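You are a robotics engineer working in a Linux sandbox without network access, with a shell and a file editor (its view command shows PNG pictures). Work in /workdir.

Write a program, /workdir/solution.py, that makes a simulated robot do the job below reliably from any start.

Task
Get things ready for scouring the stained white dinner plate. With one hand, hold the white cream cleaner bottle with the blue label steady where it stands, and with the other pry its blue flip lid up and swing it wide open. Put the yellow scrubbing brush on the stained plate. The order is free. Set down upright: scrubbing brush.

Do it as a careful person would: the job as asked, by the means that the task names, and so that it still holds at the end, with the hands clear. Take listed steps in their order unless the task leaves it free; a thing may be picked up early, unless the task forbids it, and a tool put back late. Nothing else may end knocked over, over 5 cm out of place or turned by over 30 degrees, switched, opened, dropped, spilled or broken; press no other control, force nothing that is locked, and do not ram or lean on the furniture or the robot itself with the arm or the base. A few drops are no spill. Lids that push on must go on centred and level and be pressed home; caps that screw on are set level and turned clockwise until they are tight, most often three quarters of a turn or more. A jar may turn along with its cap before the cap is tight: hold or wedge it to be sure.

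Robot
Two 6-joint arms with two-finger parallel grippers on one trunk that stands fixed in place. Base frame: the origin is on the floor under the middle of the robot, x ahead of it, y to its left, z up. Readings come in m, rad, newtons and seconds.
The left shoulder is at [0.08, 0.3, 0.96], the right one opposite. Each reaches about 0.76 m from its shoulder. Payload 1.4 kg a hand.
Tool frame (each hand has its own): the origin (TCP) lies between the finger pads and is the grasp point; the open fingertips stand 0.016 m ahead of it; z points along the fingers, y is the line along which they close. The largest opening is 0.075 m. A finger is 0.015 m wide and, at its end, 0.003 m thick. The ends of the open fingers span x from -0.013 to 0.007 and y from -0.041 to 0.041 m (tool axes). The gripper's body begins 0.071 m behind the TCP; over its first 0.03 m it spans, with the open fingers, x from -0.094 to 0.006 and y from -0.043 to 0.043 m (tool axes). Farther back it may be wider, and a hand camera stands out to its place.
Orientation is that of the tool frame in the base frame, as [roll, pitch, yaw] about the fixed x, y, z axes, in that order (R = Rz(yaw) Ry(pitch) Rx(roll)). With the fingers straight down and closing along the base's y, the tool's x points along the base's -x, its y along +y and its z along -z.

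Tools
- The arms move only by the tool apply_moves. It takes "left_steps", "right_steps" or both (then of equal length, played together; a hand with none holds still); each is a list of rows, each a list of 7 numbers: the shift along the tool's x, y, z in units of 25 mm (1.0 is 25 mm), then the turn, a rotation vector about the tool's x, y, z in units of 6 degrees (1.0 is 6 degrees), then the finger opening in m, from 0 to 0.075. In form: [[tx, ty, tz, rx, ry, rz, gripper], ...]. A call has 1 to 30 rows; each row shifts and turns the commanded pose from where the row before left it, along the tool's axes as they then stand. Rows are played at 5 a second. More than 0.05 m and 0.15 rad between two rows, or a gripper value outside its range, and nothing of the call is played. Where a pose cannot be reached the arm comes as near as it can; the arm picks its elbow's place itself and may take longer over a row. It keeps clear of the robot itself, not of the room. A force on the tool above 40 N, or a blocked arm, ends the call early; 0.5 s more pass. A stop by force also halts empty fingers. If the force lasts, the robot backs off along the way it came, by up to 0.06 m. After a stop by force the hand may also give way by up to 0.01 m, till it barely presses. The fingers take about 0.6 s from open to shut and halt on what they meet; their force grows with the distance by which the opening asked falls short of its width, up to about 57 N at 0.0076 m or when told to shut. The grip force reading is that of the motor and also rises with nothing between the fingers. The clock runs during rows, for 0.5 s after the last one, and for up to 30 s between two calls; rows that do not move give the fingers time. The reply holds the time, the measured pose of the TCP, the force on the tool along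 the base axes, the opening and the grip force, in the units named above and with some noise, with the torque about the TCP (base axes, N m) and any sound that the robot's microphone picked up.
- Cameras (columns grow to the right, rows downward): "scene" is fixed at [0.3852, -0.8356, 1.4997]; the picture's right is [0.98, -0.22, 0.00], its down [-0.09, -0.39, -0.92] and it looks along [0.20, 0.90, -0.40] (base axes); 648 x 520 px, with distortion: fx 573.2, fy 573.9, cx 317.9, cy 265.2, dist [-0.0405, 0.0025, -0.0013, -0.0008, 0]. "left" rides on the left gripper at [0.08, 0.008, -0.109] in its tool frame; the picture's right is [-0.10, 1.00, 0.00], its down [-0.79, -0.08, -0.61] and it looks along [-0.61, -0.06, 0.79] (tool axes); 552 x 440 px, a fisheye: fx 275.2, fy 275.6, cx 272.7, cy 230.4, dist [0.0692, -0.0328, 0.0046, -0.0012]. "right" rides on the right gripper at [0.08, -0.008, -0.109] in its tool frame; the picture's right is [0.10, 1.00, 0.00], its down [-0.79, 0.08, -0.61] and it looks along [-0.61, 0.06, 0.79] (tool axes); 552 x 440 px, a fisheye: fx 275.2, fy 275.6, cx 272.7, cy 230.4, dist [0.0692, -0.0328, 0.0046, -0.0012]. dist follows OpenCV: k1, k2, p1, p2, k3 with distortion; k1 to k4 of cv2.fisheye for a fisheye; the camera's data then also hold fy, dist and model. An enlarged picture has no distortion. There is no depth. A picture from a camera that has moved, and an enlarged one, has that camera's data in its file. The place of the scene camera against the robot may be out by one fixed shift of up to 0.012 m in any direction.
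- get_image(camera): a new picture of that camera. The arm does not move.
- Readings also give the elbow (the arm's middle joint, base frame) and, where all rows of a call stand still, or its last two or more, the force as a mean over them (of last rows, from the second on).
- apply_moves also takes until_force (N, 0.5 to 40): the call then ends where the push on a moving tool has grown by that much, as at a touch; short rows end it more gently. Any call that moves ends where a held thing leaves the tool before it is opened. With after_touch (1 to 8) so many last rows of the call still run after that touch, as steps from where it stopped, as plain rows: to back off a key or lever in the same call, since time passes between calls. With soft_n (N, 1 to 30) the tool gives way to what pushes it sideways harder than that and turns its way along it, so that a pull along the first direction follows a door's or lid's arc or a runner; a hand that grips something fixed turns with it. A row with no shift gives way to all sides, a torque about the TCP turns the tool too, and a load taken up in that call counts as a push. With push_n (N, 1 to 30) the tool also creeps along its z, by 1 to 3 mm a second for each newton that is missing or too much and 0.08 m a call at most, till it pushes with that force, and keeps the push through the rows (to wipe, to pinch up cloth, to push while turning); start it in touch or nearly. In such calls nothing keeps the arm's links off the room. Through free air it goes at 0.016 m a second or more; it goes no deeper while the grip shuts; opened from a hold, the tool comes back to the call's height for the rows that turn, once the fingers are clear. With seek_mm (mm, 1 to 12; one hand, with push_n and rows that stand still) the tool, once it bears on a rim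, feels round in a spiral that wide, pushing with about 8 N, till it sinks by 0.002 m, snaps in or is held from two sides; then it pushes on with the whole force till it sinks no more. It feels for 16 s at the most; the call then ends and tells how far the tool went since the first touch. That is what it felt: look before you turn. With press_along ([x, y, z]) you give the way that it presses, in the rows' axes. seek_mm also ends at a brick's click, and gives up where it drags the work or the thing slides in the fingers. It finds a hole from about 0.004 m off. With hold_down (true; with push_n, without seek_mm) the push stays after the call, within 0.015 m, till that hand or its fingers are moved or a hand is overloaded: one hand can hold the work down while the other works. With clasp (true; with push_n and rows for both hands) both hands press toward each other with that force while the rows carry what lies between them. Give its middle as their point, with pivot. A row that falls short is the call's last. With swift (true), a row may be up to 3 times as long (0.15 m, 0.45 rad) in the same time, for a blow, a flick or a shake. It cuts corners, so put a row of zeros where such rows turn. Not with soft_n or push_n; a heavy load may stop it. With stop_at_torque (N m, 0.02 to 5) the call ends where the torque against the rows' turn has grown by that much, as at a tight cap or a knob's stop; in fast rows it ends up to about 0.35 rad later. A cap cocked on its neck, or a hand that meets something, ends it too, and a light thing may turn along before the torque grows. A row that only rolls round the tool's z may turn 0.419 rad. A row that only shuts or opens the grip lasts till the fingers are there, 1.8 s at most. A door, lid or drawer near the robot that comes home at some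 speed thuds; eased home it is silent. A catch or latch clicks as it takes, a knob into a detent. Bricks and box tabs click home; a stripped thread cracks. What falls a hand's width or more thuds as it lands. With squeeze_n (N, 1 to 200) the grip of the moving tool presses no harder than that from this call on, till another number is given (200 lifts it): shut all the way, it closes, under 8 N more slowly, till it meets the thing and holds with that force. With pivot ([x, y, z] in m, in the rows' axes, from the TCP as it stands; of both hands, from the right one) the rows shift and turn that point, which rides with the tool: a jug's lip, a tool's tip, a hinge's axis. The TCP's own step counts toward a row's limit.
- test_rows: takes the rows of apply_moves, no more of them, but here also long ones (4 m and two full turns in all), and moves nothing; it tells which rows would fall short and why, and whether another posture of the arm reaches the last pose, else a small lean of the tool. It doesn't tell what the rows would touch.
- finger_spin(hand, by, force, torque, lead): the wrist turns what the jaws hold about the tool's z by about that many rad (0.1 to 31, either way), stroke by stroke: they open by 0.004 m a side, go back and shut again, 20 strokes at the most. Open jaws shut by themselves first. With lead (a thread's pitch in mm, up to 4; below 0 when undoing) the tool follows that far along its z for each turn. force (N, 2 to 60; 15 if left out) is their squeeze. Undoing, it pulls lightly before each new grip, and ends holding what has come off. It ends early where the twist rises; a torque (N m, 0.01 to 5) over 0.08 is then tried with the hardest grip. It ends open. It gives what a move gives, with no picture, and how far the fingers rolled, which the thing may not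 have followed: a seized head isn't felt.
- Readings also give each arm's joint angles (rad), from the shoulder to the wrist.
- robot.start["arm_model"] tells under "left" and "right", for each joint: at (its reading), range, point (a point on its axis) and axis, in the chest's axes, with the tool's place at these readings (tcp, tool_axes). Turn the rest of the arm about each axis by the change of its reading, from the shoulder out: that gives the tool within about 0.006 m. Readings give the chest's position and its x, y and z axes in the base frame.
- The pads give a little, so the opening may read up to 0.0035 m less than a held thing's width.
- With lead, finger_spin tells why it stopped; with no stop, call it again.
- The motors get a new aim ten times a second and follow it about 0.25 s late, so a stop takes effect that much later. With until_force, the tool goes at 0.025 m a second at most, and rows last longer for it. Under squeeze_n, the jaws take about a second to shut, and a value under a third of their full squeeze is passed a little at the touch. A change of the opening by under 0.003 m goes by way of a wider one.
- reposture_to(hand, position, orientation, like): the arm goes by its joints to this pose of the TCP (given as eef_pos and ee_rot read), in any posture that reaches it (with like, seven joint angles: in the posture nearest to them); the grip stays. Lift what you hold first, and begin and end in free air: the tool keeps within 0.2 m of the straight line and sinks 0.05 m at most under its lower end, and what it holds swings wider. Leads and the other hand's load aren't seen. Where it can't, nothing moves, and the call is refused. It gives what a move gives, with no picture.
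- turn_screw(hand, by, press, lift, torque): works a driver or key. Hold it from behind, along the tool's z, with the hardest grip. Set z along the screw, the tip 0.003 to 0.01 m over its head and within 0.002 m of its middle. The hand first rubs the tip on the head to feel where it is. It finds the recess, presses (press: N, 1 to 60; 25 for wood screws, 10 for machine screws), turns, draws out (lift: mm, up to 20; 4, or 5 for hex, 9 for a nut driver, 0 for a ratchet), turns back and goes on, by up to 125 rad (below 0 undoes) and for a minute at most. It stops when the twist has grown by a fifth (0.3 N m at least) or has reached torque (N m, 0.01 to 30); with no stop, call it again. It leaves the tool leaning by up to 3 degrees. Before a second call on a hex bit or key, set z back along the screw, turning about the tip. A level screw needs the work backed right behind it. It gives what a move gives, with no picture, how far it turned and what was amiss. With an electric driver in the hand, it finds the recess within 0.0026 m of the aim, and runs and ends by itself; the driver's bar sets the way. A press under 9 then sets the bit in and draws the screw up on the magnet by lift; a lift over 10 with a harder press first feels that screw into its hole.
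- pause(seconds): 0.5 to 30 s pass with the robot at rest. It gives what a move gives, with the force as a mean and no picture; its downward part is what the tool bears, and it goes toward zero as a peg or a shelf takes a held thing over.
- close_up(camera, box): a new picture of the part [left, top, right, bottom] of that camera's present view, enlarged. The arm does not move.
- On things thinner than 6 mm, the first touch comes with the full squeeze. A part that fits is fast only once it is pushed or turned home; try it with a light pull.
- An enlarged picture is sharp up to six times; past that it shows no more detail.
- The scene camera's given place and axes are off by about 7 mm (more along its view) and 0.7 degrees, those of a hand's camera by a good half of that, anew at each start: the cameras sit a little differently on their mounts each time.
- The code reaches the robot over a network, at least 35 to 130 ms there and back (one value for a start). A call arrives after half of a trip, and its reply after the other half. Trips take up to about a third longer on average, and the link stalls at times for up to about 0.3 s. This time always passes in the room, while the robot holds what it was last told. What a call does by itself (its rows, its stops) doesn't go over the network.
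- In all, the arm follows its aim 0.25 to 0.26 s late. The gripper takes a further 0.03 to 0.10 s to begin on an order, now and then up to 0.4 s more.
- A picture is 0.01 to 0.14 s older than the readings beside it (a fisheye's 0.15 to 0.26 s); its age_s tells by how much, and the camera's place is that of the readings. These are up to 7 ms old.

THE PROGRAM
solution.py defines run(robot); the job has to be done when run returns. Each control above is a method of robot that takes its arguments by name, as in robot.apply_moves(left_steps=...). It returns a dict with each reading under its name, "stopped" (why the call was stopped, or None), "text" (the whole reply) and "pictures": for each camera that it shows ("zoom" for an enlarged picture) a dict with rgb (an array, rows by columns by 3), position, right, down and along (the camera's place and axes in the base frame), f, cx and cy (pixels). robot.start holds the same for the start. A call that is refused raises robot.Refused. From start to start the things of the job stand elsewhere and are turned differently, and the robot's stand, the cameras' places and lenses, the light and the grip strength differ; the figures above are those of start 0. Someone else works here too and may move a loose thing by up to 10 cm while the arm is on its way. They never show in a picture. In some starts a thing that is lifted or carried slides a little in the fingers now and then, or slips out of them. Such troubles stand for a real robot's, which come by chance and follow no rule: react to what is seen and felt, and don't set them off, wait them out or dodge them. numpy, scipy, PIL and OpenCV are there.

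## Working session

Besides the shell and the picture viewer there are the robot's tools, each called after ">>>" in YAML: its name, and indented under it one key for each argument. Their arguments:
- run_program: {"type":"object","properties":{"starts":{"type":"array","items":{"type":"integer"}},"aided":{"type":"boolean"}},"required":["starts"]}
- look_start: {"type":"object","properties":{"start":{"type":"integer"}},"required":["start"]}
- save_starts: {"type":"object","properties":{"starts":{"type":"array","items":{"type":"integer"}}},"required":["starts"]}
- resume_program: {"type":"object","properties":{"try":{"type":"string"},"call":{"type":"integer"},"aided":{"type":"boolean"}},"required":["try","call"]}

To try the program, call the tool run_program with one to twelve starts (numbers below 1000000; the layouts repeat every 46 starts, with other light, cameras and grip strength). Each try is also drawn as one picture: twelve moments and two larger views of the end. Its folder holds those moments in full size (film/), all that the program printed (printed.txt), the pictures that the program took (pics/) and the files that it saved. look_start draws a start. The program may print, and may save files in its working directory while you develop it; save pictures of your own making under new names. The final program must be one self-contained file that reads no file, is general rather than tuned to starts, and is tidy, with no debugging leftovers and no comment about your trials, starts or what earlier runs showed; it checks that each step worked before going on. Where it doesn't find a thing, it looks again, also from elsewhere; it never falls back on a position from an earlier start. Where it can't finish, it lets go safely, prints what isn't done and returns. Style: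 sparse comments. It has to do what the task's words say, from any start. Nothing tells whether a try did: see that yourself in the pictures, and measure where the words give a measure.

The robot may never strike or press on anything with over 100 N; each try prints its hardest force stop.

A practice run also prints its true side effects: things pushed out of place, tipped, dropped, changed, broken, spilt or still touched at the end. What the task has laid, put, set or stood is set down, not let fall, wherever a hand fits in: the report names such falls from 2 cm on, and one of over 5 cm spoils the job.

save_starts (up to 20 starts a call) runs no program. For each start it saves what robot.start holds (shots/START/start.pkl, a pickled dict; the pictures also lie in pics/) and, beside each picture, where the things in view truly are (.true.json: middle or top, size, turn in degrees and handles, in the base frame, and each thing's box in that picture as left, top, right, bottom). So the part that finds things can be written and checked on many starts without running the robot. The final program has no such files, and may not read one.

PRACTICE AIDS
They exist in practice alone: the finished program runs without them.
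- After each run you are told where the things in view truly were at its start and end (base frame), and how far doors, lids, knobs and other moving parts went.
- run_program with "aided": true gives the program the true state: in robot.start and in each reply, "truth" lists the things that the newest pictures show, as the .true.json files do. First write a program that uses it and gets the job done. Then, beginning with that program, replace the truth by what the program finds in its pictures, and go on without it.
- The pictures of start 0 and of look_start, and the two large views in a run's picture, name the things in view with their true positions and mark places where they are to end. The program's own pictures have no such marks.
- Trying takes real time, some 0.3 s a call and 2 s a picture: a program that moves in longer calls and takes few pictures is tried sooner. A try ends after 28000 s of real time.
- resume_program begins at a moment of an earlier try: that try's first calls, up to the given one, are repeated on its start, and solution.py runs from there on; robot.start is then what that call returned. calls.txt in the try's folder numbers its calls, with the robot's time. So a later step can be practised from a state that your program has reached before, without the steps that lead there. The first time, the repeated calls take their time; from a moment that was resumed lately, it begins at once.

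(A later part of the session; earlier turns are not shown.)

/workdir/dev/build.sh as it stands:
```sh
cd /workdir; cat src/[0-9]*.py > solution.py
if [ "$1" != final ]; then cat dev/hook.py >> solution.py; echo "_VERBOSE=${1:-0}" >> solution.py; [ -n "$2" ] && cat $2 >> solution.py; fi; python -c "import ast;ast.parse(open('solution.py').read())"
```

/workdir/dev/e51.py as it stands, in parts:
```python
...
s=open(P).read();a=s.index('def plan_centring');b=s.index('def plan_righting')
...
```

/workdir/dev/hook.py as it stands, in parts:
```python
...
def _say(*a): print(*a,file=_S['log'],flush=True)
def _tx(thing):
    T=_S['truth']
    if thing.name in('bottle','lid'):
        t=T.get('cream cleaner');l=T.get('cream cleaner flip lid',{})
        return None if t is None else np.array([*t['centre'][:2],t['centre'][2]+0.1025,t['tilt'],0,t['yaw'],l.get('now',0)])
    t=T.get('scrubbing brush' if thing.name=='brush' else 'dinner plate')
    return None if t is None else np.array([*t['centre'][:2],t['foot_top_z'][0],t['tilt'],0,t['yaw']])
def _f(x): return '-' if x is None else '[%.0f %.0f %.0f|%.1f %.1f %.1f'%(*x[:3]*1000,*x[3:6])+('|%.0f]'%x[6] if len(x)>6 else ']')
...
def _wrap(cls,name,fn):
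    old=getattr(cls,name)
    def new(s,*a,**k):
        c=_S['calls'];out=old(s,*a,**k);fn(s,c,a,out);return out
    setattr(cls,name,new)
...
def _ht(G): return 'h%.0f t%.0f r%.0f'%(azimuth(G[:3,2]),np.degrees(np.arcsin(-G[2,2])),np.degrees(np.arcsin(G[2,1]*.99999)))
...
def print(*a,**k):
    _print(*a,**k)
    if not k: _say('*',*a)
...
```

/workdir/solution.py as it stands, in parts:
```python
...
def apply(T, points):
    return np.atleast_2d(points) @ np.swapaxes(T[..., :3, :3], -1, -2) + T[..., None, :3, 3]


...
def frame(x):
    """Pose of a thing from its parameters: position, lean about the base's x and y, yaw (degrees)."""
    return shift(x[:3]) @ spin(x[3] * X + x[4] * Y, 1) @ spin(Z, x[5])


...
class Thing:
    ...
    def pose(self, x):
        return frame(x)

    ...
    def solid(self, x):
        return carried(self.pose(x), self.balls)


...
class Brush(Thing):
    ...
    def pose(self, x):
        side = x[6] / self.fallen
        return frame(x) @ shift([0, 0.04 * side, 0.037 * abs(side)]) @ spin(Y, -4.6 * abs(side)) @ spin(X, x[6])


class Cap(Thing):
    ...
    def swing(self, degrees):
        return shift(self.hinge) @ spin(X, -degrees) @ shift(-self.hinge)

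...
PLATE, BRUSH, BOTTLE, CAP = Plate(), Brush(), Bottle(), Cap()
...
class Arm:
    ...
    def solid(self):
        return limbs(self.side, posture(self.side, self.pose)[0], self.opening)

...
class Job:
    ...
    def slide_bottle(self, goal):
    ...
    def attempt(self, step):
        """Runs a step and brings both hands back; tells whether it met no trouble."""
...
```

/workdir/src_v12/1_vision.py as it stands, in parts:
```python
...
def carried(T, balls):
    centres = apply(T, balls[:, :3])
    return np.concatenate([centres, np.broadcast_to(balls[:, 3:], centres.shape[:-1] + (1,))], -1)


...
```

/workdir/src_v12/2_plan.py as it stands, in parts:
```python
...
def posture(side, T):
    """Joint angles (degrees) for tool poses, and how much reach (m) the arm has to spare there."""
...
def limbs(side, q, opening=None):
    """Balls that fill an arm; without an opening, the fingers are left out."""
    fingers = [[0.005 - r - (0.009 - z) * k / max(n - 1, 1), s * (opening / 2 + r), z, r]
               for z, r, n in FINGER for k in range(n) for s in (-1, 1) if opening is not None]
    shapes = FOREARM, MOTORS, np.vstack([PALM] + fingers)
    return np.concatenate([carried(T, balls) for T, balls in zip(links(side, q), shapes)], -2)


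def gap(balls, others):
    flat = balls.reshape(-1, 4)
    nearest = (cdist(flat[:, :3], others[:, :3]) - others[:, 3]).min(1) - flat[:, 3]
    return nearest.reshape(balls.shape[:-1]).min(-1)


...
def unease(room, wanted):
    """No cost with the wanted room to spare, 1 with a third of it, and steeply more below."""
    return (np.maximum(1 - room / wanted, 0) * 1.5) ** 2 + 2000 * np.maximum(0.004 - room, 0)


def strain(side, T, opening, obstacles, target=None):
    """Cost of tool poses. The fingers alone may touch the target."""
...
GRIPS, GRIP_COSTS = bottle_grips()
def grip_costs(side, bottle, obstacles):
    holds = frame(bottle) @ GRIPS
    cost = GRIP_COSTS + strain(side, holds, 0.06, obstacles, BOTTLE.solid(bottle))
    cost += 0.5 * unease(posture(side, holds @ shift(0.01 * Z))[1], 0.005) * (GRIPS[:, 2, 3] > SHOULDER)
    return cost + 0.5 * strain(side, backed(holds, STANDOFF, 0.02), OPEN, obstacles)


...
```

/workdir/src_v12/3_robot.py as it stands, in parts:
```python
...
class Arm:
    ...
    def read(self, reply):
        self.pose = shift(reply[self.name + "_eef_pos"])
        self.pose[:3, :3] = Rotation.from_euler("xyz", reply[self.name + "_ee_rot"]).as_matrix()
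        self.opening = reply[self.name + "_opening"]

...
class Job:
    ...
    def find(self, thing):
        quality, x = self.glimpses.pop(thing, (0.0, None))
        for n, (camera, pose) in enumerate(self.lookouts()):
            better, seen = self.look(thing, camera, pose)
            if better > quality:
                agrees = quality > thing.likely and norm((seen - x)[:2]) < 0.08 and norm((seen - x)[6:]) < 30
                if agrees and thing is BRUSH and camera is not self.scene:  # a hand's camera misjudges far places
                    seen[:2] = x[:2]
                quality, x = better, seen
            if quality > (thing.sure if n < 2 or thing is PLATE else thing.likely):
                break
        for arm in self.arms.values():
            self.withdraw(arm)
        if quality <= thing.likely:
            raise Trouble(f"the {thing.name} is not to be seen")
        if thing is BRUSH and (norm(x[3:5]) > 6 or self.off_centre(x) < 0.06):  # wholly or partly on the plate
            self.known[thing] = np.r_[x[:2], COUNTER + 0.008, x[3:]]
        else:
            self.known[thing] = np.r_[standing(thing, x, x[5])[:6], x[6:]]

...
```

```bash
cd /workdir; sed -n 40,262p src/1_vision.py
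```

```text
def along(axis, lengths):
    return shift(np.multiply.outer(lengths, axis))


def apply(T, points):
    return np.atleast_2d(points) @ np.swapaxes(T[..., :3, :3], -1, -2) + T[..., None, :3, 3]


def carried(T, balls):
    centres = apply(T, balls[:, :3])
    return np.concatenate([centres, np.broadcast_to(balls[:, 3:], centres.shape[:-1] + (1,))], -1)


def frame(x):
    """Pose of a thing from its parameters: position, lean about the base's x and y, yaw (degrees)."""
    return shift(x[:3]) @ spin(x[3] * X + x[4] * Y, 1) @ spin(Z, x[5])


# ---------------------------------------------------------------- pictures

class View:
    def __init__(self, picture, offset=0.0):
        self.rgb = cv2.GaussianBlur(picture["rgb"].astype(np.float32), (0, 0), 0.8)
        self.size = np.array(self.rgb.shape[1::-1])
        self.pos = np.array(picture["position"], float) + offset
        u, _, v = np.linalg.svd(np.array([picture["right"], picture["down"], picture["along"]], float))
        self.axes = u @ v
        self.f = np.array([picture["f"], picture.get("fy", picture["f"])])
        self.c = np.array([picture["cx"], picture["cy"]])
        self.fisheye = picture.get("model") == "fisheye"
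        self.k = list(picture.get("dist", []))[:4 if self.fisheye else 2]
        self.clear = np.ones(self.rgb.shape[:2], np.float32)

    def hide(self, balls, target):
        """Leaves out the pixels covered by those of the balls that are nearer than the target."""
        centres = balls[:, :3] - self.pos
        tangent = norm(centres, axis=1) ** 2 - balls[:, 3] ** 2
        near = (tangent > 0) & (norm(centres[:, :2], axis=1) < norm((target - self.pos)[:2]))
        rays = self.ray(np.stack(np.meshgrid(*(np.arange(1.5, n, 4) for n in self.size)), -1))
        free = (rays @ centres[near].T < np.sqrt(tangent[near])).all(-1)
        self.clear = cv2.resize(free.astype(np.float32), tuple(self.size))
        return self

    def moved(self, T):
        view = copy.copy(self)
        view.pos, view.axes = apply(T, self.pos)[0], self.axes @ T[:3, :3].T
        return view

    def gain(self, t):
        return np.polyval(self.k[::-1] + [1], np.minimum(t * t, 2.5))

    def project(self, points):
        d = (points - self.pos) @ self.axes.T
        r = np.hypot(d[..., 0], d[..., 1]) + 1e-12
        t = np.arctan2(r, d[..., 2]) if self.fisheye else r / np.maximum(d[..., 2], 0.01)
        return d[..., :2] * (t * self.gain(t) / r)[..., None] * self.f + self.c

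    def ray(self, uv):
        m = (uv - self.c) / self.f
        t = r = norm(m, axis=-1, keepdims=True) + 1e-12
        for _ in range(8):
            t = r / self.gain(t)
        t = t if self.fisheye else np.arctan(t)
        return np.concatenate([m / r * np.sin(t), np.cos(t)], -1) @ self.axes

    def scale(self, point):
        """Pixels per metre at a point."""
        side = unit(np.cross(point - self.pos, self.axes[1]))
        return norm(self.project(point + 1e-3 * side) - self.project(point)) * 1e3

    def inside(self, uv, margin=0):
        return np.all((uv >= margin) & (uv <= self.size - 1 - margin), -1)

    def box(self, points, margin):
        """Left, top, right and bottom of the pixels within a margin (m) of the points."""
        uv, r = self.project(np.atleast_2d(points)), max(margin * self.scale(np.atleast_2d(points).mean(0)), 12)
        corners = np.clip(uv.min(0) - r, 0, self.size - 24), np.clip(uv.max(0) + r, 24, self.size)
        return np.hstack(corners).astype(int).tolist()


def sample(image, uv):
    if image.ndim == 3:
        return np.stack([sample(image[..., k], uv) for k in range(image.shape[2])], -1)
    return map_coordinates(image, [uv[..., 1], uv[..., 0]], order=1, mode="nearest")


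def shrink(image, size):
    return cv2.resize(image, tuple(size), interpolation=cv2.INTER_AREA)


def ramp(x, low, high):
    return np.clip((x - low) / (high - low), 0, 1)


def blue(rgb):
    r, b = np.maximum(rgb[..., 0], 0.75 * rgb[..., 1]), rgb[..., 2]
    grey = (abs(b - r) < 0.15 * r) & (r > 50)
    if grey.any():
        b = b * np.median(r[grey] / b[grey])
    return ramp((b - r) / (b + r + 30), 0.05, 0.17)


def yellow(rgb):
    r, g, b = rgb[..., 0], rgb[..., 1], rgb[..., 2]
    warm = np.minimum(r, g)
    return ramp((warm - b) / (warm + b + 40), 0.10, 0.24) * ramp(r / (g + 1), 0.92, 1.0) * ramp(warm, 35, 60)


def china(rgb):
    """White, or the yellow of a brush that stands on it."""
    low, high = rgb.min(-1), rgb.max(-1)
    white = ramp(low / np.percentile(low[::4, ::4], 98), 0.35, 0.6) * ramp(low / (high + 1), 0.55, 0.7)
    return np.maximum(white, 0.6 * yellow(rgb))


class Silhouette:
    """A thing's coloured convex parts in a picture, less the blinds that hide them."""

    def __init__(self, view, thing, x):
        parts, blinds = thing.visible(apply(inv(frame(x)), view.pos)[0])
        self.view, self.vertices = view, np.vstack(parts + blinds)
        self.blind = np.arange(len(parts + blinds)) >= len(parts)
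        self.points = thing.placed(x, self.vertices)
        self.uv = np.clip(view.project(self.points), -9000, 9000).astype(np.float32)
        ends = np.cumsum([0] + [len(part) for part in parts + blinds])
        self.hulls = [a + cv2.convexHull(self.uv[a:b], returnPoints=False)[:, 0] for a, b in zip(ends, ends[1:])]

    def mask(self, size):
        mask = np.zeros(2 * size[::-1], np.uint8)
        for hull, blind in zip(self.hulls, self.blind):
            corners = (self.uv[hull] + 0.5) * 2 * size / self.view.size - 0.5
            cv2.fillConvexPoly(mask, np.round(corners * 16).astype(np.int32), 0 if blind else 255, shift=4)
        return shrink(mask, size).astype(np.float32) / 255

    def outline(self, gap):
        """Samples along the edge, a gap (m) apart: two vertices, the share of the second and the outward normal."""
        i, j = np.hstack(self.hulls), np.hstack([np.roll(hull, -1) for hull in self.hulls])
        owner = np.repeat(np.arange(len(self.hulls)), [len(hull) for hull in self.hulls])
        edge = self.uv[j] - self.uv[i]
        length = norm(self.points[j] - self.points[i], axis=1) + 1e-9
        run = np.cumsum(length)
        at = np.arange(gap / 2, run[-1], gap)
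        e = np.searchsorted(run, at)
        share, normal = np.c_[1 - (run[e] - at) / length[e]], unit(edge[e, ::-1] * [1, -1])
        probe = self.view.project(self.points[i[e]] * (1 - share) + self.points[j[e]] * share) + 0.3 * normal
        q = probe[:, None] - self.uv[i]
        firsts = np.searchsorted(owner, np.arange(len(self.hulls)))
        within = np.minimum.reduceat(edge[:, 0] * q[..., 1] - edge[:, 1] * q[..., 0], firsts, 1) > 0
        blind = self.blind[owner[e]]
        keep = (within.any(1) == blind) & ~within[:, self.blind].any(1)
        keep &= self.view.inside(probe, 4) & (sample(self.view.clear, probe) > 0.5)
        return i[e][keep], j[e][keep], share[keep], np.where(blind[:, None], -normal, normal)[keep]


def search(view, tone, thing, guesses, radius):
    """Slides the silhouette of each guess over the picture; gives (overlap, parameters), the best first."""
    found, maps = [], {}
    for x in guesses:
        middle = apply(frame(x), thing.middle)[0]
        px = view.scale(middle)
        step = max(1, int(px * thing.grain))
        size, r = view.size // step, int(radius * px / step) + 1
        if step not in maps:
            maps[step] = [shrink(tone * view.clear, size), shrink(1 - view.clear, size)]
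        mask = Silhouette(view, thing, x).mask(size)
        if mask.sum() < 20:
            continue
        u, v, w, h = cv2.boundingRect((mask > 0).astype(np.uint8))
        rim = int(0.02 * px / step) + 1
        mask = np.pad(mask[v:v + h, u:u + w], rim)
        around = cv2.dilate(mask, np.ones((2 * rim + 1, 2 * rim + 1))) - mask
        shown, hidden = (np.pad(m, r + rim)[v:v + h + 2 * (r + rim), u:u + w + 2 * (r + rim)] for m in maps[step])
        inner, outer, lost = (cv2.matchTemplate(image, template, cv2.TM_CCORR)
                              for image, template in ((shown, mask), (shown, around), (hidden, mask)))
        _, overlap, _, at = cv2.minMaxLoc(inner / (mask.sum() + outer - 0.8 * lost))
        ray = view.ray(view.project(middle) + (np.array(at) - r) * view.size / size)
        moved = view.pos + ray * norm(middle - view.pos) - middle
        found.append((overlap, np.r_[x[:3] + moved, x[3:]]))
    return sorted(found, key=lambda item: -item[0])


def fit(view, tone, thing, prior, spread, reaches, start=None):
    """Pulls the silhouette onto the picture's edges; gives the share of it that matches and the parameters."""
    x, spread, match = np.array(prior if start is None else start, float), np.array(spread, float), 0.0
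    px = view.scale(apply(frame(x), thing.middle)[0])
    for reach in np.maximum(np.array(reaches) * px, 2.5):
        shape = Silhouette(view, thing, x)
        i, j, share, normal = shape.outline(thing.grain)
        if len(i) < 12:
            return 0.0, x

        def pixels(y):
            points = thing.placed(y, shape.vertices)
            return view.project(points[i] * (1 - share) + points[j] * share)

        uv = pixels(x)
        t, dt = np.linspace(-2 * reach, 2 * reach, 41, retstep=True)
        line = uv[:, None] + t[:, None] * normal[:, None]
        if reach > max(0.0025 * px, 2.5):
            edge = np.maximum(-gaussian_filter1d(sample(tone, line), 1.2, axis=1, order=1), 0)
        else:
            slope = gaussian_filter1d(np.sqrt(sample(view.rgb, line) + 4), 1.2, axis=1, order=1)
            slope = norm(slope, axis=2) / dt
            sides = sample(tone, uv[:, None] + np.c_[[-2, -1, 1, 2]] * (0.001 * px + 1.5) * normal[:, None])
            edge = slope / (slope + 0.5) * ramp(sides[:, :2].max(1) - sides[:, 2:].min(1), 0, 0.4)[:, None]
        k = np.argmax((edge * np.exp(-0.3 * (t / reach) ** 2))[:, 1:-1], 1) + 1
        a, b, c = (edge[np.arange(len(k)), k + d] for d in (-1, 0, 1))
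        offset = t[k] + dt * np.clip(0.5 * (a - c) / (a - 2 * b + c - 1e-9), -1, 1)
        weight = ramp(b / (np.percentile(b, 75) + 1e-6), 0.15, 0.6)
        jac = np.stack([((pixels(x + 0.01 * d) - uv) * normal).sum(1) * 100 for d in np.diag(spread)], 1)
        noise, move = max(0.8, reach / 4), np.zeros(len(x))
        for n in range(8):
            miss = (offset - jac @ move) / noise / (1 + 3 / (1 + n))
            weighted = jac.T * weight / (1 + miss ** 2) ** 2 / noise ** 2 * min(1, 60 / len(i))
            move = np.linalg.solve(weighted @ jac + np.eye(len(x)), weighted @ offset + (prior - x) / spread)
        x = x + move * spread
        match = np.mean((weight > 0) & (abs(offset - jac @ move) < 1 + 0.0004 * px))
    return match, x


# ---------------------------------------------------------------- the things, as convex parts
```

```bash
cd /workdir; cat > dev/t97.py <<'E'
import re,glob,numpy as np
rows=[]
for f in sorted(glob.glob('runs/*/dbg.txt')):
    n=int(f.split('/')[1][:3])
    if n<40 or n==92: continue
    for l in open(f):
        m=re.match(r'fit\d+ c(\d+) Bottle q([\d.]+) \[(\S+) (\S+) (\S+)\|(\S+) (\S+) (\S+)\|(\S+)\] true \[(\S+) (\S+) (\S+)\|(\S+) (\S+) (\S+)\|(\S+)\] (.) 0.04$',l.strip())
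        if m:
            g=m.groups();v=np.array(g[1:16],float)
            if v[11]<3: rows.append((f,g[16],v[0],np.hypot(v[1]-v[8],v[2]-v[9]),v[3]-v[10],abs((v[6]-v[13]+180)%360-180)))
for cam in 'SH':
    for lo,hi in((.45,.55),(.55,.62),(.62,.75),(.75,1)):
        e=np.array([r[3] for r in rows if r[1]==cam and lo<r[2]<=hi])
        if len(e): print(cam,lo,hi,len(e),np.percentile(e,[50,90,99,100]).round())
for r in rows:
    if r[1]=='S' and .45<r[2]<=.62 and r[3]>30: print(r)
E
python dev/t97.py; cat src/[0-9]*.py dev/hook.py > solution.py; cat >> solution.py <<'E'
_VERBOSE=0
def _run(robot):
    job = Job(robot)
    job.lid_touched = True
    job.known[BOTTLE] = np.array([.510,.163,1.105,0,0,73,150.])
    job.known[PLATE] = np.array([.80,-.146,.9,0,0,0.])
    job.known[BRUSH] = np.array([.80,-.146,.908,0,0,11.,0])
    job.home = np.array([.491,.187,1.105,0,0,79.6,0])
    def after(s,c,a,o):
        robot.get_image(camera="scene")
        b=_tx(BOTTLE); lid=np.r_[apply(frame(np.r_[b[:3],0,0,b[5]]) @ CAP.swing(b[6]), 0.005*Z)[0],0.021][None]
        body=s.solid(); g=norm(body[:,:3]-lid[0,:3],axis=1)-body[:,3]-0.021
        _say('   mv',s.name,(s.pose[:3,3]*1000).round(),_ht(s.pose),_f(b),'gap %.0f ball %d'%(g.min()*1000,g.argmin()))
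    _wrap(Arm,'play',after)
    job.attempt(lambda: job.slide_bottle(job.home))
E
```

```text
S 0.45 0.55 7 [20. 20. 21. 21.]
S 0.55 0.62 19 [ 13. 821. 932. 932.]
S 0.62 0.75 101 [13. 23. 29. 33.]
S 0.75 1 805 [12. 25. 34. 35.]
H 0.62 0.75 10 [  9. 767. 893. 907.]
H 0.75 1 26 [15. 15. 31. 36.]
('runs/069_start1158/dbg.txt', 'S', np.float64(0.6), np.float64(793.2773789791311), np.float64(-27.0), np.float64(151.8))
('runs/070_start1340/dbg.txt', 'S', np.float64(0.62), np.float64(737.2848838813936), np.float64(-24.0), np.float64(7.300000000000011))
('runs/071_start1275/dbg.txt', 'S', np.float64(0.57), np.float64(932.3931574180497), np.float64(-19.0), np.float64(142.2))
('runs/071_start1340/dbg.txt', 'S', np.float64(0.62), np.float64(735.3706548401289), np.float64(-23.0), np.float64(7.800000000000011))
('runs/077_start1275/dbg.txt', 'S', np.float64(0.57), np.float64(932.3931574180497), np.float64(-19.0), np.float64(142.2))
```

>>> resume_program:
  try: "091_start1496"
  call: 213
  aided: true

```text
start 1496: the program ran to its end; ended at 344 s after 51 calls; force stops 0; side effects: none; picture: runs/093_start1496/film.png
truly, at the start (base frame, m): cream cleaner middle [0.516, 0.172, 1.003], turned 76.0 degrees; cream cleaner flip lid middle [0.516, 0.172, 1.11], turned to -0.0 degrees (shut 0.0, open 150.0); scrubbing brush middle [0.579, -0.039, 0.942], turned 41.0 degrees; dinner plate middle [0.82, -0.16, 0.912], turned -90.0 degrees; dishwasher start button middle [0.445, -0.26, 0.771], slid to -0.0 (shut 0.0, open 0.002); dishwasher power button middle [0.445, 0.08, 0.771], slid to -0.0 (shut 0.0, open 0.002); dishwasher program dial middle [0.436, 0.02, 0.777], turned to 0.0 degrees (shut 0.0, open 240.0)
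truly, at the end (base frame, m): cream cleaner middle [0.506, 0.191, 1.003], turned 82.0 degrees; cream cleaner flip lid middle [0.469, 0.196, 1.118], turned to 134.8 degrees (shut 0.0, open 150.0); scrubbing brush middle [0.82, -0.16, 0.948], turned 11.0 degrees; dinner plate middle [0.82, -0.16, 0.912], turned -90.0 degrees; dishwasher start button middle [0.445, -0.26, 0.771], slid to -0.0 (shut 0.0, open 0.002)
truly, parts that move: cream cleaner flip lid turns from 0 (shut) to 150 (open) degrees: -0 at the start, -0 to 150 on the way, 134.8 at the end; dishwasher start button slides from 0 (shut) to 2 (open) mm: -0 at the start, -0 to -0 on the way, -0 at the end; dishwasher power button slides from 0 (shut) to 2 (open) mm: -0 at the start, -0 to -0 on the way, -0 at the end; dishwasher program dial turns from 0 (shut) to 240 (open) degrees: 0 at the start, 0 to 0 on the way, 0 at the end; pull nozzle slides from 0 (shut) to 4 (open) mm: -0 at the start, -0 to -0 on the way, -0 at the end
```

```bash
cd /workdir; cat runs/093_start1496/dbg.txt
```

```text
   mv left [ 272.  300. 1148.] h-25 t48 r-0 [516 173 1106|0.0 0.0 76.0|150] gap 205 ball 20
   mv left [ 468.  310. 1187.] h-26 t-4 r4 [516 173 1106|0.0 0.0 76.0|150] gap 85 ball 20
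fit01 c6 Bottle q0.64 [490 184 1110|0.3 -0.4 74.2|150] true [516 173 1106|0.0 0.0 76.0|150] H 0.11
   mv left [ 448.  232. 1102.] h-47 t-10 r1 [516 173 1106|0.0 0.0 76.0|150] gap 31 ball 20
fit02 c9 Bottle q0.65 [490 184 1109|0.2 -0.4 74.6|150] true [516 173 1106|0.0 0.0 76.0|150] H 0.11
fit03 c11 Bottle q0.79 [528 174 1092|2.9 0.4 73.7|150] true [516 173 1106|0.0 0.0 76.0|150] H 0.05
   mv left [ 475.  226. 1063.] h-47 t-8 r1 [516 173 1106|0.0 0.0 76.0|150] gap 32 ball 20
   mv left [ 476.  226. 1063.] h-47 t-8 r2 [516 173 1106|0.0 0.0 76.0|150] gap 31 ball 24
   mv left [ 477.  227. 1063.] h-47 t-8 r2 [516 173 1106|0.0 0.0 76.0|150] gap 31 ball 24
   mv left [ 477.  228. 1061.] h-47 t-7 r2 [516 173 1106|0.0 0.0 76.0|150] gap 32 ball 24
  settle left 4 [ 0.6 -0.  -1.6] [ 0.1  0.3 -0.2] stretch [ 3.  0. -1.] F [0.0, 0.6, -0.2] 
fit04 c20 Bottle q0.76 [526 175 1092|3.7 1.6 74.3|150] true [516 173 1106|0.0 0.0 76.0|150] H 0.015
   mv left [ 498.  205. 1066.] h-46 t-7 r2 [516 173 1106|0.0 0.0 76.0|150] gap 8 ball 24
   mv left [ 501.  204. 1060.] h-46 t-6 r1 [516 173 1106|0.0 0.0 76.0|150] gap 9 ball 24
   mv left [ 501.  204. 1061.] h-46 t-6 r1 [516 173 1106|0.0 0.0 76.0|150] gap 10 ball 24
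   mv left [ 500.  202. 1063.] h-46 t-6 r2 [516 173 1106|0.0 0.0 76.0|150] gap 9 ball 24
  settle left 4 [-0.5 -0.9  0.6] [ 0.1 -0.   0.2] stretch [2. 1. 1.] F [1.9, -0.1, -0.9] 
fit05 c29 Bottle q0.76 [526 176 1093|3.8 1.8 74.5|150] true [516 173 1106|0.0 0.0 76.0|150] H 0.015
   mv left [ 522.  180. 1067.] h-46 t-7 r2 [516 173 1106|0.0 0.0 76.0|150] gap -9 ball 30
   mv left [ 523.  179. 1064.] h-46 t-6 r1 [516 173 1106|0.0 0.0 76.0|148] gap -10 ball 30
  settle left 2 [-1.2 -0.5 -0.7] [ 0.4 -0.2  0. ] stretch [ 3.  1. -0.] F [0.6, -1.1, -1.5] 
   mv left [ 523.  180. 1064.] h-46 t-6 r1 [516 173 1106|0.0 0.0 76.0|142] gap -18 ball 30
  c35 jaws left (0, 40) 0.0527 [-0.4  0.6  0. ] [-0.1 -0.  -0.1]
   mv left [ 505.  197. 1065.] h-41 t-6 r2 [502 189 1106|4.0 0.0 81.0|135] gap -12 ball 30
   mv left [ 502.  201. 1065.] h-40 t-7 r2 [500 193 1106|4.0 0.0 82.0|135] gap -12 ball 30
   mv left [ 502.  202. 1065.] h-40 t-7 r2 [500 193 1106|4.0 0.0 82.0|135] gap -12 ball 30
   mv left [ 502.  204. 1065.] h-40 t-6 r2 [499 195 1106|4.0 0.0 82.0|135] gap -13 ball 30
   mv left [ 503.  201. 1065.] h-40 t-6 r2 [500 195 1106|4.0 0.0 82.0|135] gap -12 ball 30
  slide [-0.8 -2.7  0.9] [ 0.6 -0.1 -0.3]
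   mv left [ 503.  202. 1065.] h-40 t-7 r2 [506 191 1106|0.0 0.0 82.0|135] gap -0 ball 30
   mv left [ 436.  260. 1090.] h-39 t-7 r3 [506 191 1106|0.0 0.0 82.0|135] gap 40 ball 20
   mv left [ 271.  299. 1152.] h-25 t47 r0 [506 191 1106|0.0 0.0 82.0|135] gap 195 ball 20
```

```bash
cd /workdir; python - <<'E'
import sys;sys.path.insert(0,'dev');from ed import *
sub(R,"if agrees and thing is BRUSH and camera is not self.scene:  # a hand's camera misjudges far places","if agrees and thing is not PLATE and camera is not self.scene:  # a hand's camera misjudges far places")
sub(P,"""    holds = frame(bottle) @ GRIPS
    cost = GRIP_COSTS + strain(side, holds, 0.06, obstacles, BOTTLE.solid(bottle))
""","""    holds, lid = frame(bottle) @ GRIPS, carried(frame(bottle) @ CAP.swing(bottle[6]), np.array([[0, 0, 0.005, 0.021]]))
    cost = GRIP_COSTS + strain(side, holds, 0.06, obstacles, BOTTLE.solid(bottle))
    cost += np.minimum(unease(gap(limbs(side, posture(side, holds)[0], 0.05), lid), 0.01), 10)
""")
E
cat > dev/t98.py <<'E'
import json,sys,numpy as np
def load(d):
    ns={};exec(''.join(open('%s/%s'%(d,f)).read() for f in ('1_vision.py','2_plan.py','3_robot.py')),ns);return ns
A,B=load('src_v12'),load('src')
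for s in range(46):
    T={}
    for c in('scene','left','right'):
        j=json.load(open('shots/%d/pics/000_%s.true.json'%(s,c)))
        for t in (j if isinstance(j,list) else j.get('things',j.get('truth'))): T[t['name']]=t
    b,p=T['cream cleaner'],T['dinner plate']
    bottle=np.array([*b['centre'][:2],1.105,0,0,b['yaw'],0]);plate=np.array([*p['centre'][:2],.9,0,0,0])
    obs=np.vstack([A['PLATE'].solid(plate),A['BRUSH'].solid(np.r_[plate,0])])
    d=max(abs(A['grip_costs'](sd,bottle,obs)-B['grip_costs'](sd,bottle,obs))[A['grip_costs'](sd,bottle,obs)<30].max(initial=0) for sd in(1,-1))
    out=[]
    op=bottle.copy();op[6]=150
    if s==27: op[:2]+=0.055*A['unit']((A['trunk'](-1)-op[:3])[:2])
    side=min((1,-1),key=lambda sd:np.linalg.norm(op[:3]-A['trunk'](sd)))
    for N in(A,B):
        c=N['grip_costs'](side,op,obs)+N['grip_costs'](side,bottle,obs);k=c.argmin()
        lid=N['carried'](N['frame'](op)@N['CAP'].swing(150),np.array([[0,0,.005,.021]]))
        g=N['gap'](N['limbs'](side,N['posture'](side,N['frame'](op)@N['GRIPS'][k])[0],.05),lid)
        out.append('%.1f z%.0f gap %.0f'%(c[k],N['GRIPS'][k][2,3]*1000,g*1000))
    print(s,'shut diff %.2f'%d,' | '.join(out))
E
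python dev/t98.py
```

```text
0 shut diff 0.00 3.6 z-90 gap 18 | 3.6 z-90 gap 18
1 shut diff 0.00 0.2 z-90 gap 9 | 0.2 z-90 gap 9
2 shut diff 0.00 8.2 z-30 gap -11 | 9.5 z-32 gap 5
3 shut diff 0.00 0.2 z-90 gap 9 | 0.2 z-90 gap 9
4 shut diff 0.00 0.1 z-90 gap 9 | 0.1 z-90 gap 9
5 shut diff 0.00 8.2 z-30 gap -12 | 10.0 z-32 gap 5
6 shut diff 0.00 0.1 z-90 gap 9 | 0.1 z-90 gap 9
7 shut diff 0.00 0.1 z-90 gap 9 | 0.1 z-90 gap 9
8 shut diff 0.00 0.1 z-90 gap 9 | 0.1 z-90 gap 9
9 shut diff 0.00 0.6 z-90 gap 9 | 0.6 z-90 gap 9
10 shut diff 0.00 0.1 z-90 gap 9 | 0.1 z-90 gap 9
11 shut diff 0.00 1.3 z-90 gap 5 | 1.6 z-110 gap 13
12 shut diff 0.00 8.2 z-30 gap -12 | 9.4 z-32 gap 5
13 shut diff 0.00 1.3 z-90 gap 14 | 1.3 z-90 gap 14
14 shut diff 0.00 0.1 z-90 gap 9 | 0.1 z-90 gap 9
15 shut diff 0.00 0.3 z-90 gap 9 | 0.3 z-90 gap 9
16 shut diff 0.00 0.1 z-90 gap 9 | 0.1 z-90 gap 9
17 shut diff 0.00 0.1 z-90 gap 9 | 0.1 z-90 gap 9
18 shut diff 0.00 8.6 z-30 gap -6 | 12.8 z-31 gap 3
19 shut diff 0.00 0.1 z-90 gap 9 | 0.1 z-90 gap 9
20 shut diff 0.00 0.1 z-90 gap 9 | 0.1 z-90 gap 9
21 shut diff 0.00 0.1 z-90 gap 9 | 0.1 z-90 gap 9
22 shut diff 0.00 1.3 z-90 gap 5 | 1.6 z-110 gap 13
23 shut diff 0.00 3.5 z-90 gap 18 | 3.5 z-90 gap 18
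24 shut diff 0.00 8.2 z-30 gap -11 | 10.0 z-32 gap 5
25 shut diff 0.00 8.2 z-30 gap -12 | 9.4 z-32 gap 5
26 shut diff 0.00 1.2 z-90 gap 5 | 1.5 z-110 gap 13
27 shut diff 0.00 0.4 z-90 gap 9 | 0.4 z-90 gap 9
28 shut diff 0.00 7.1 z-90 gap 23 | 7.1 z-90 gap 23
29 shut diff 0.00 0.1 z-90 gap 9 | 0.1 z-90 gap 9
30 shut diff 0.00 0.1 z-90 gap 9 | 0.1 z-90 gap 9
31 shut diff 0.00 0.1 z-90 gap 9 | 0.1 z-90 gap 9
32 shut diff 0.00 0.1 z-90 gap 9 | 0.1 z-90 gap 9
33 shut diff 0.00 0.1 z-90 gap 9 | 0.1 z-90 gap 9
34 shut diff 0.00 0.1 z-90 gap 9 | 0.1 z-90 gap 9
35 shut diff 0.00 0.1 z-90 gap 9 | 0.1 z-90 gap 9
36 shut diff 0.00 7.5 z-110 gap 6 | 7.8 z-110 gap 6
37 shut diff 0.00 0.1 z-90 gap 9 | 0.1 z-90 gap 9
38 shut diff 0.00 0.1 z-90 gap 9 | 0.1 z-90 gap 9
39 shut diff 0.00 8.2 z-30 gap -6 | 10.8 z-32 gap 5
40 shut diff 0.00 0.2 z-90 gap 9 | 0.2 z-90 gap 9
41 shut diff 0.00 1.1 z-90 gap 5 | 1.4 z-110 gap 13
42 shut diff 0.00 1.9 z-110 gap 21 | 1.9 z-110 gap 21
43 shut diff 0.00 0.1 z-90 gap 9 | 0.1 z-90 gap 9
44 shut diff 0.00 8.2 z-30 gap 20 | 8.2 z-30 gap 20
45 shut diff 0.00 0.1 z-90 gap 9 | 0.1 z-90 gap 9
```

```bash
cd /workdir; bash dev/build.sh final; cp solution.py dev/final_v13.py; cp -r src src_v13; awk 'length>120' solution.py; diff dev/final_v12.py solution.py
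```

```text
737c737
<     holds = frame(bottle) @ GRIPS
---
>     holds, lid = frame(bottle) @ GRIPS, carried(frame(bottle) @ CAP.swing(bottle[6]), np.array([[0, 0, 0.005, 0.021]]))
738a739
>     cost += np.minimum(unease(gap(limbs(side, posture(side, holds)[0], 0.05), lid), 0.01), 10)
971c972
<                 if agrees and thing is BRUSH and camera is not self.scene:  # a hand's camera misjudges far places
---
>                 if agrees and thing is not PLATE and camera is not self.scene:  # a hand's camera misjudges far places
```

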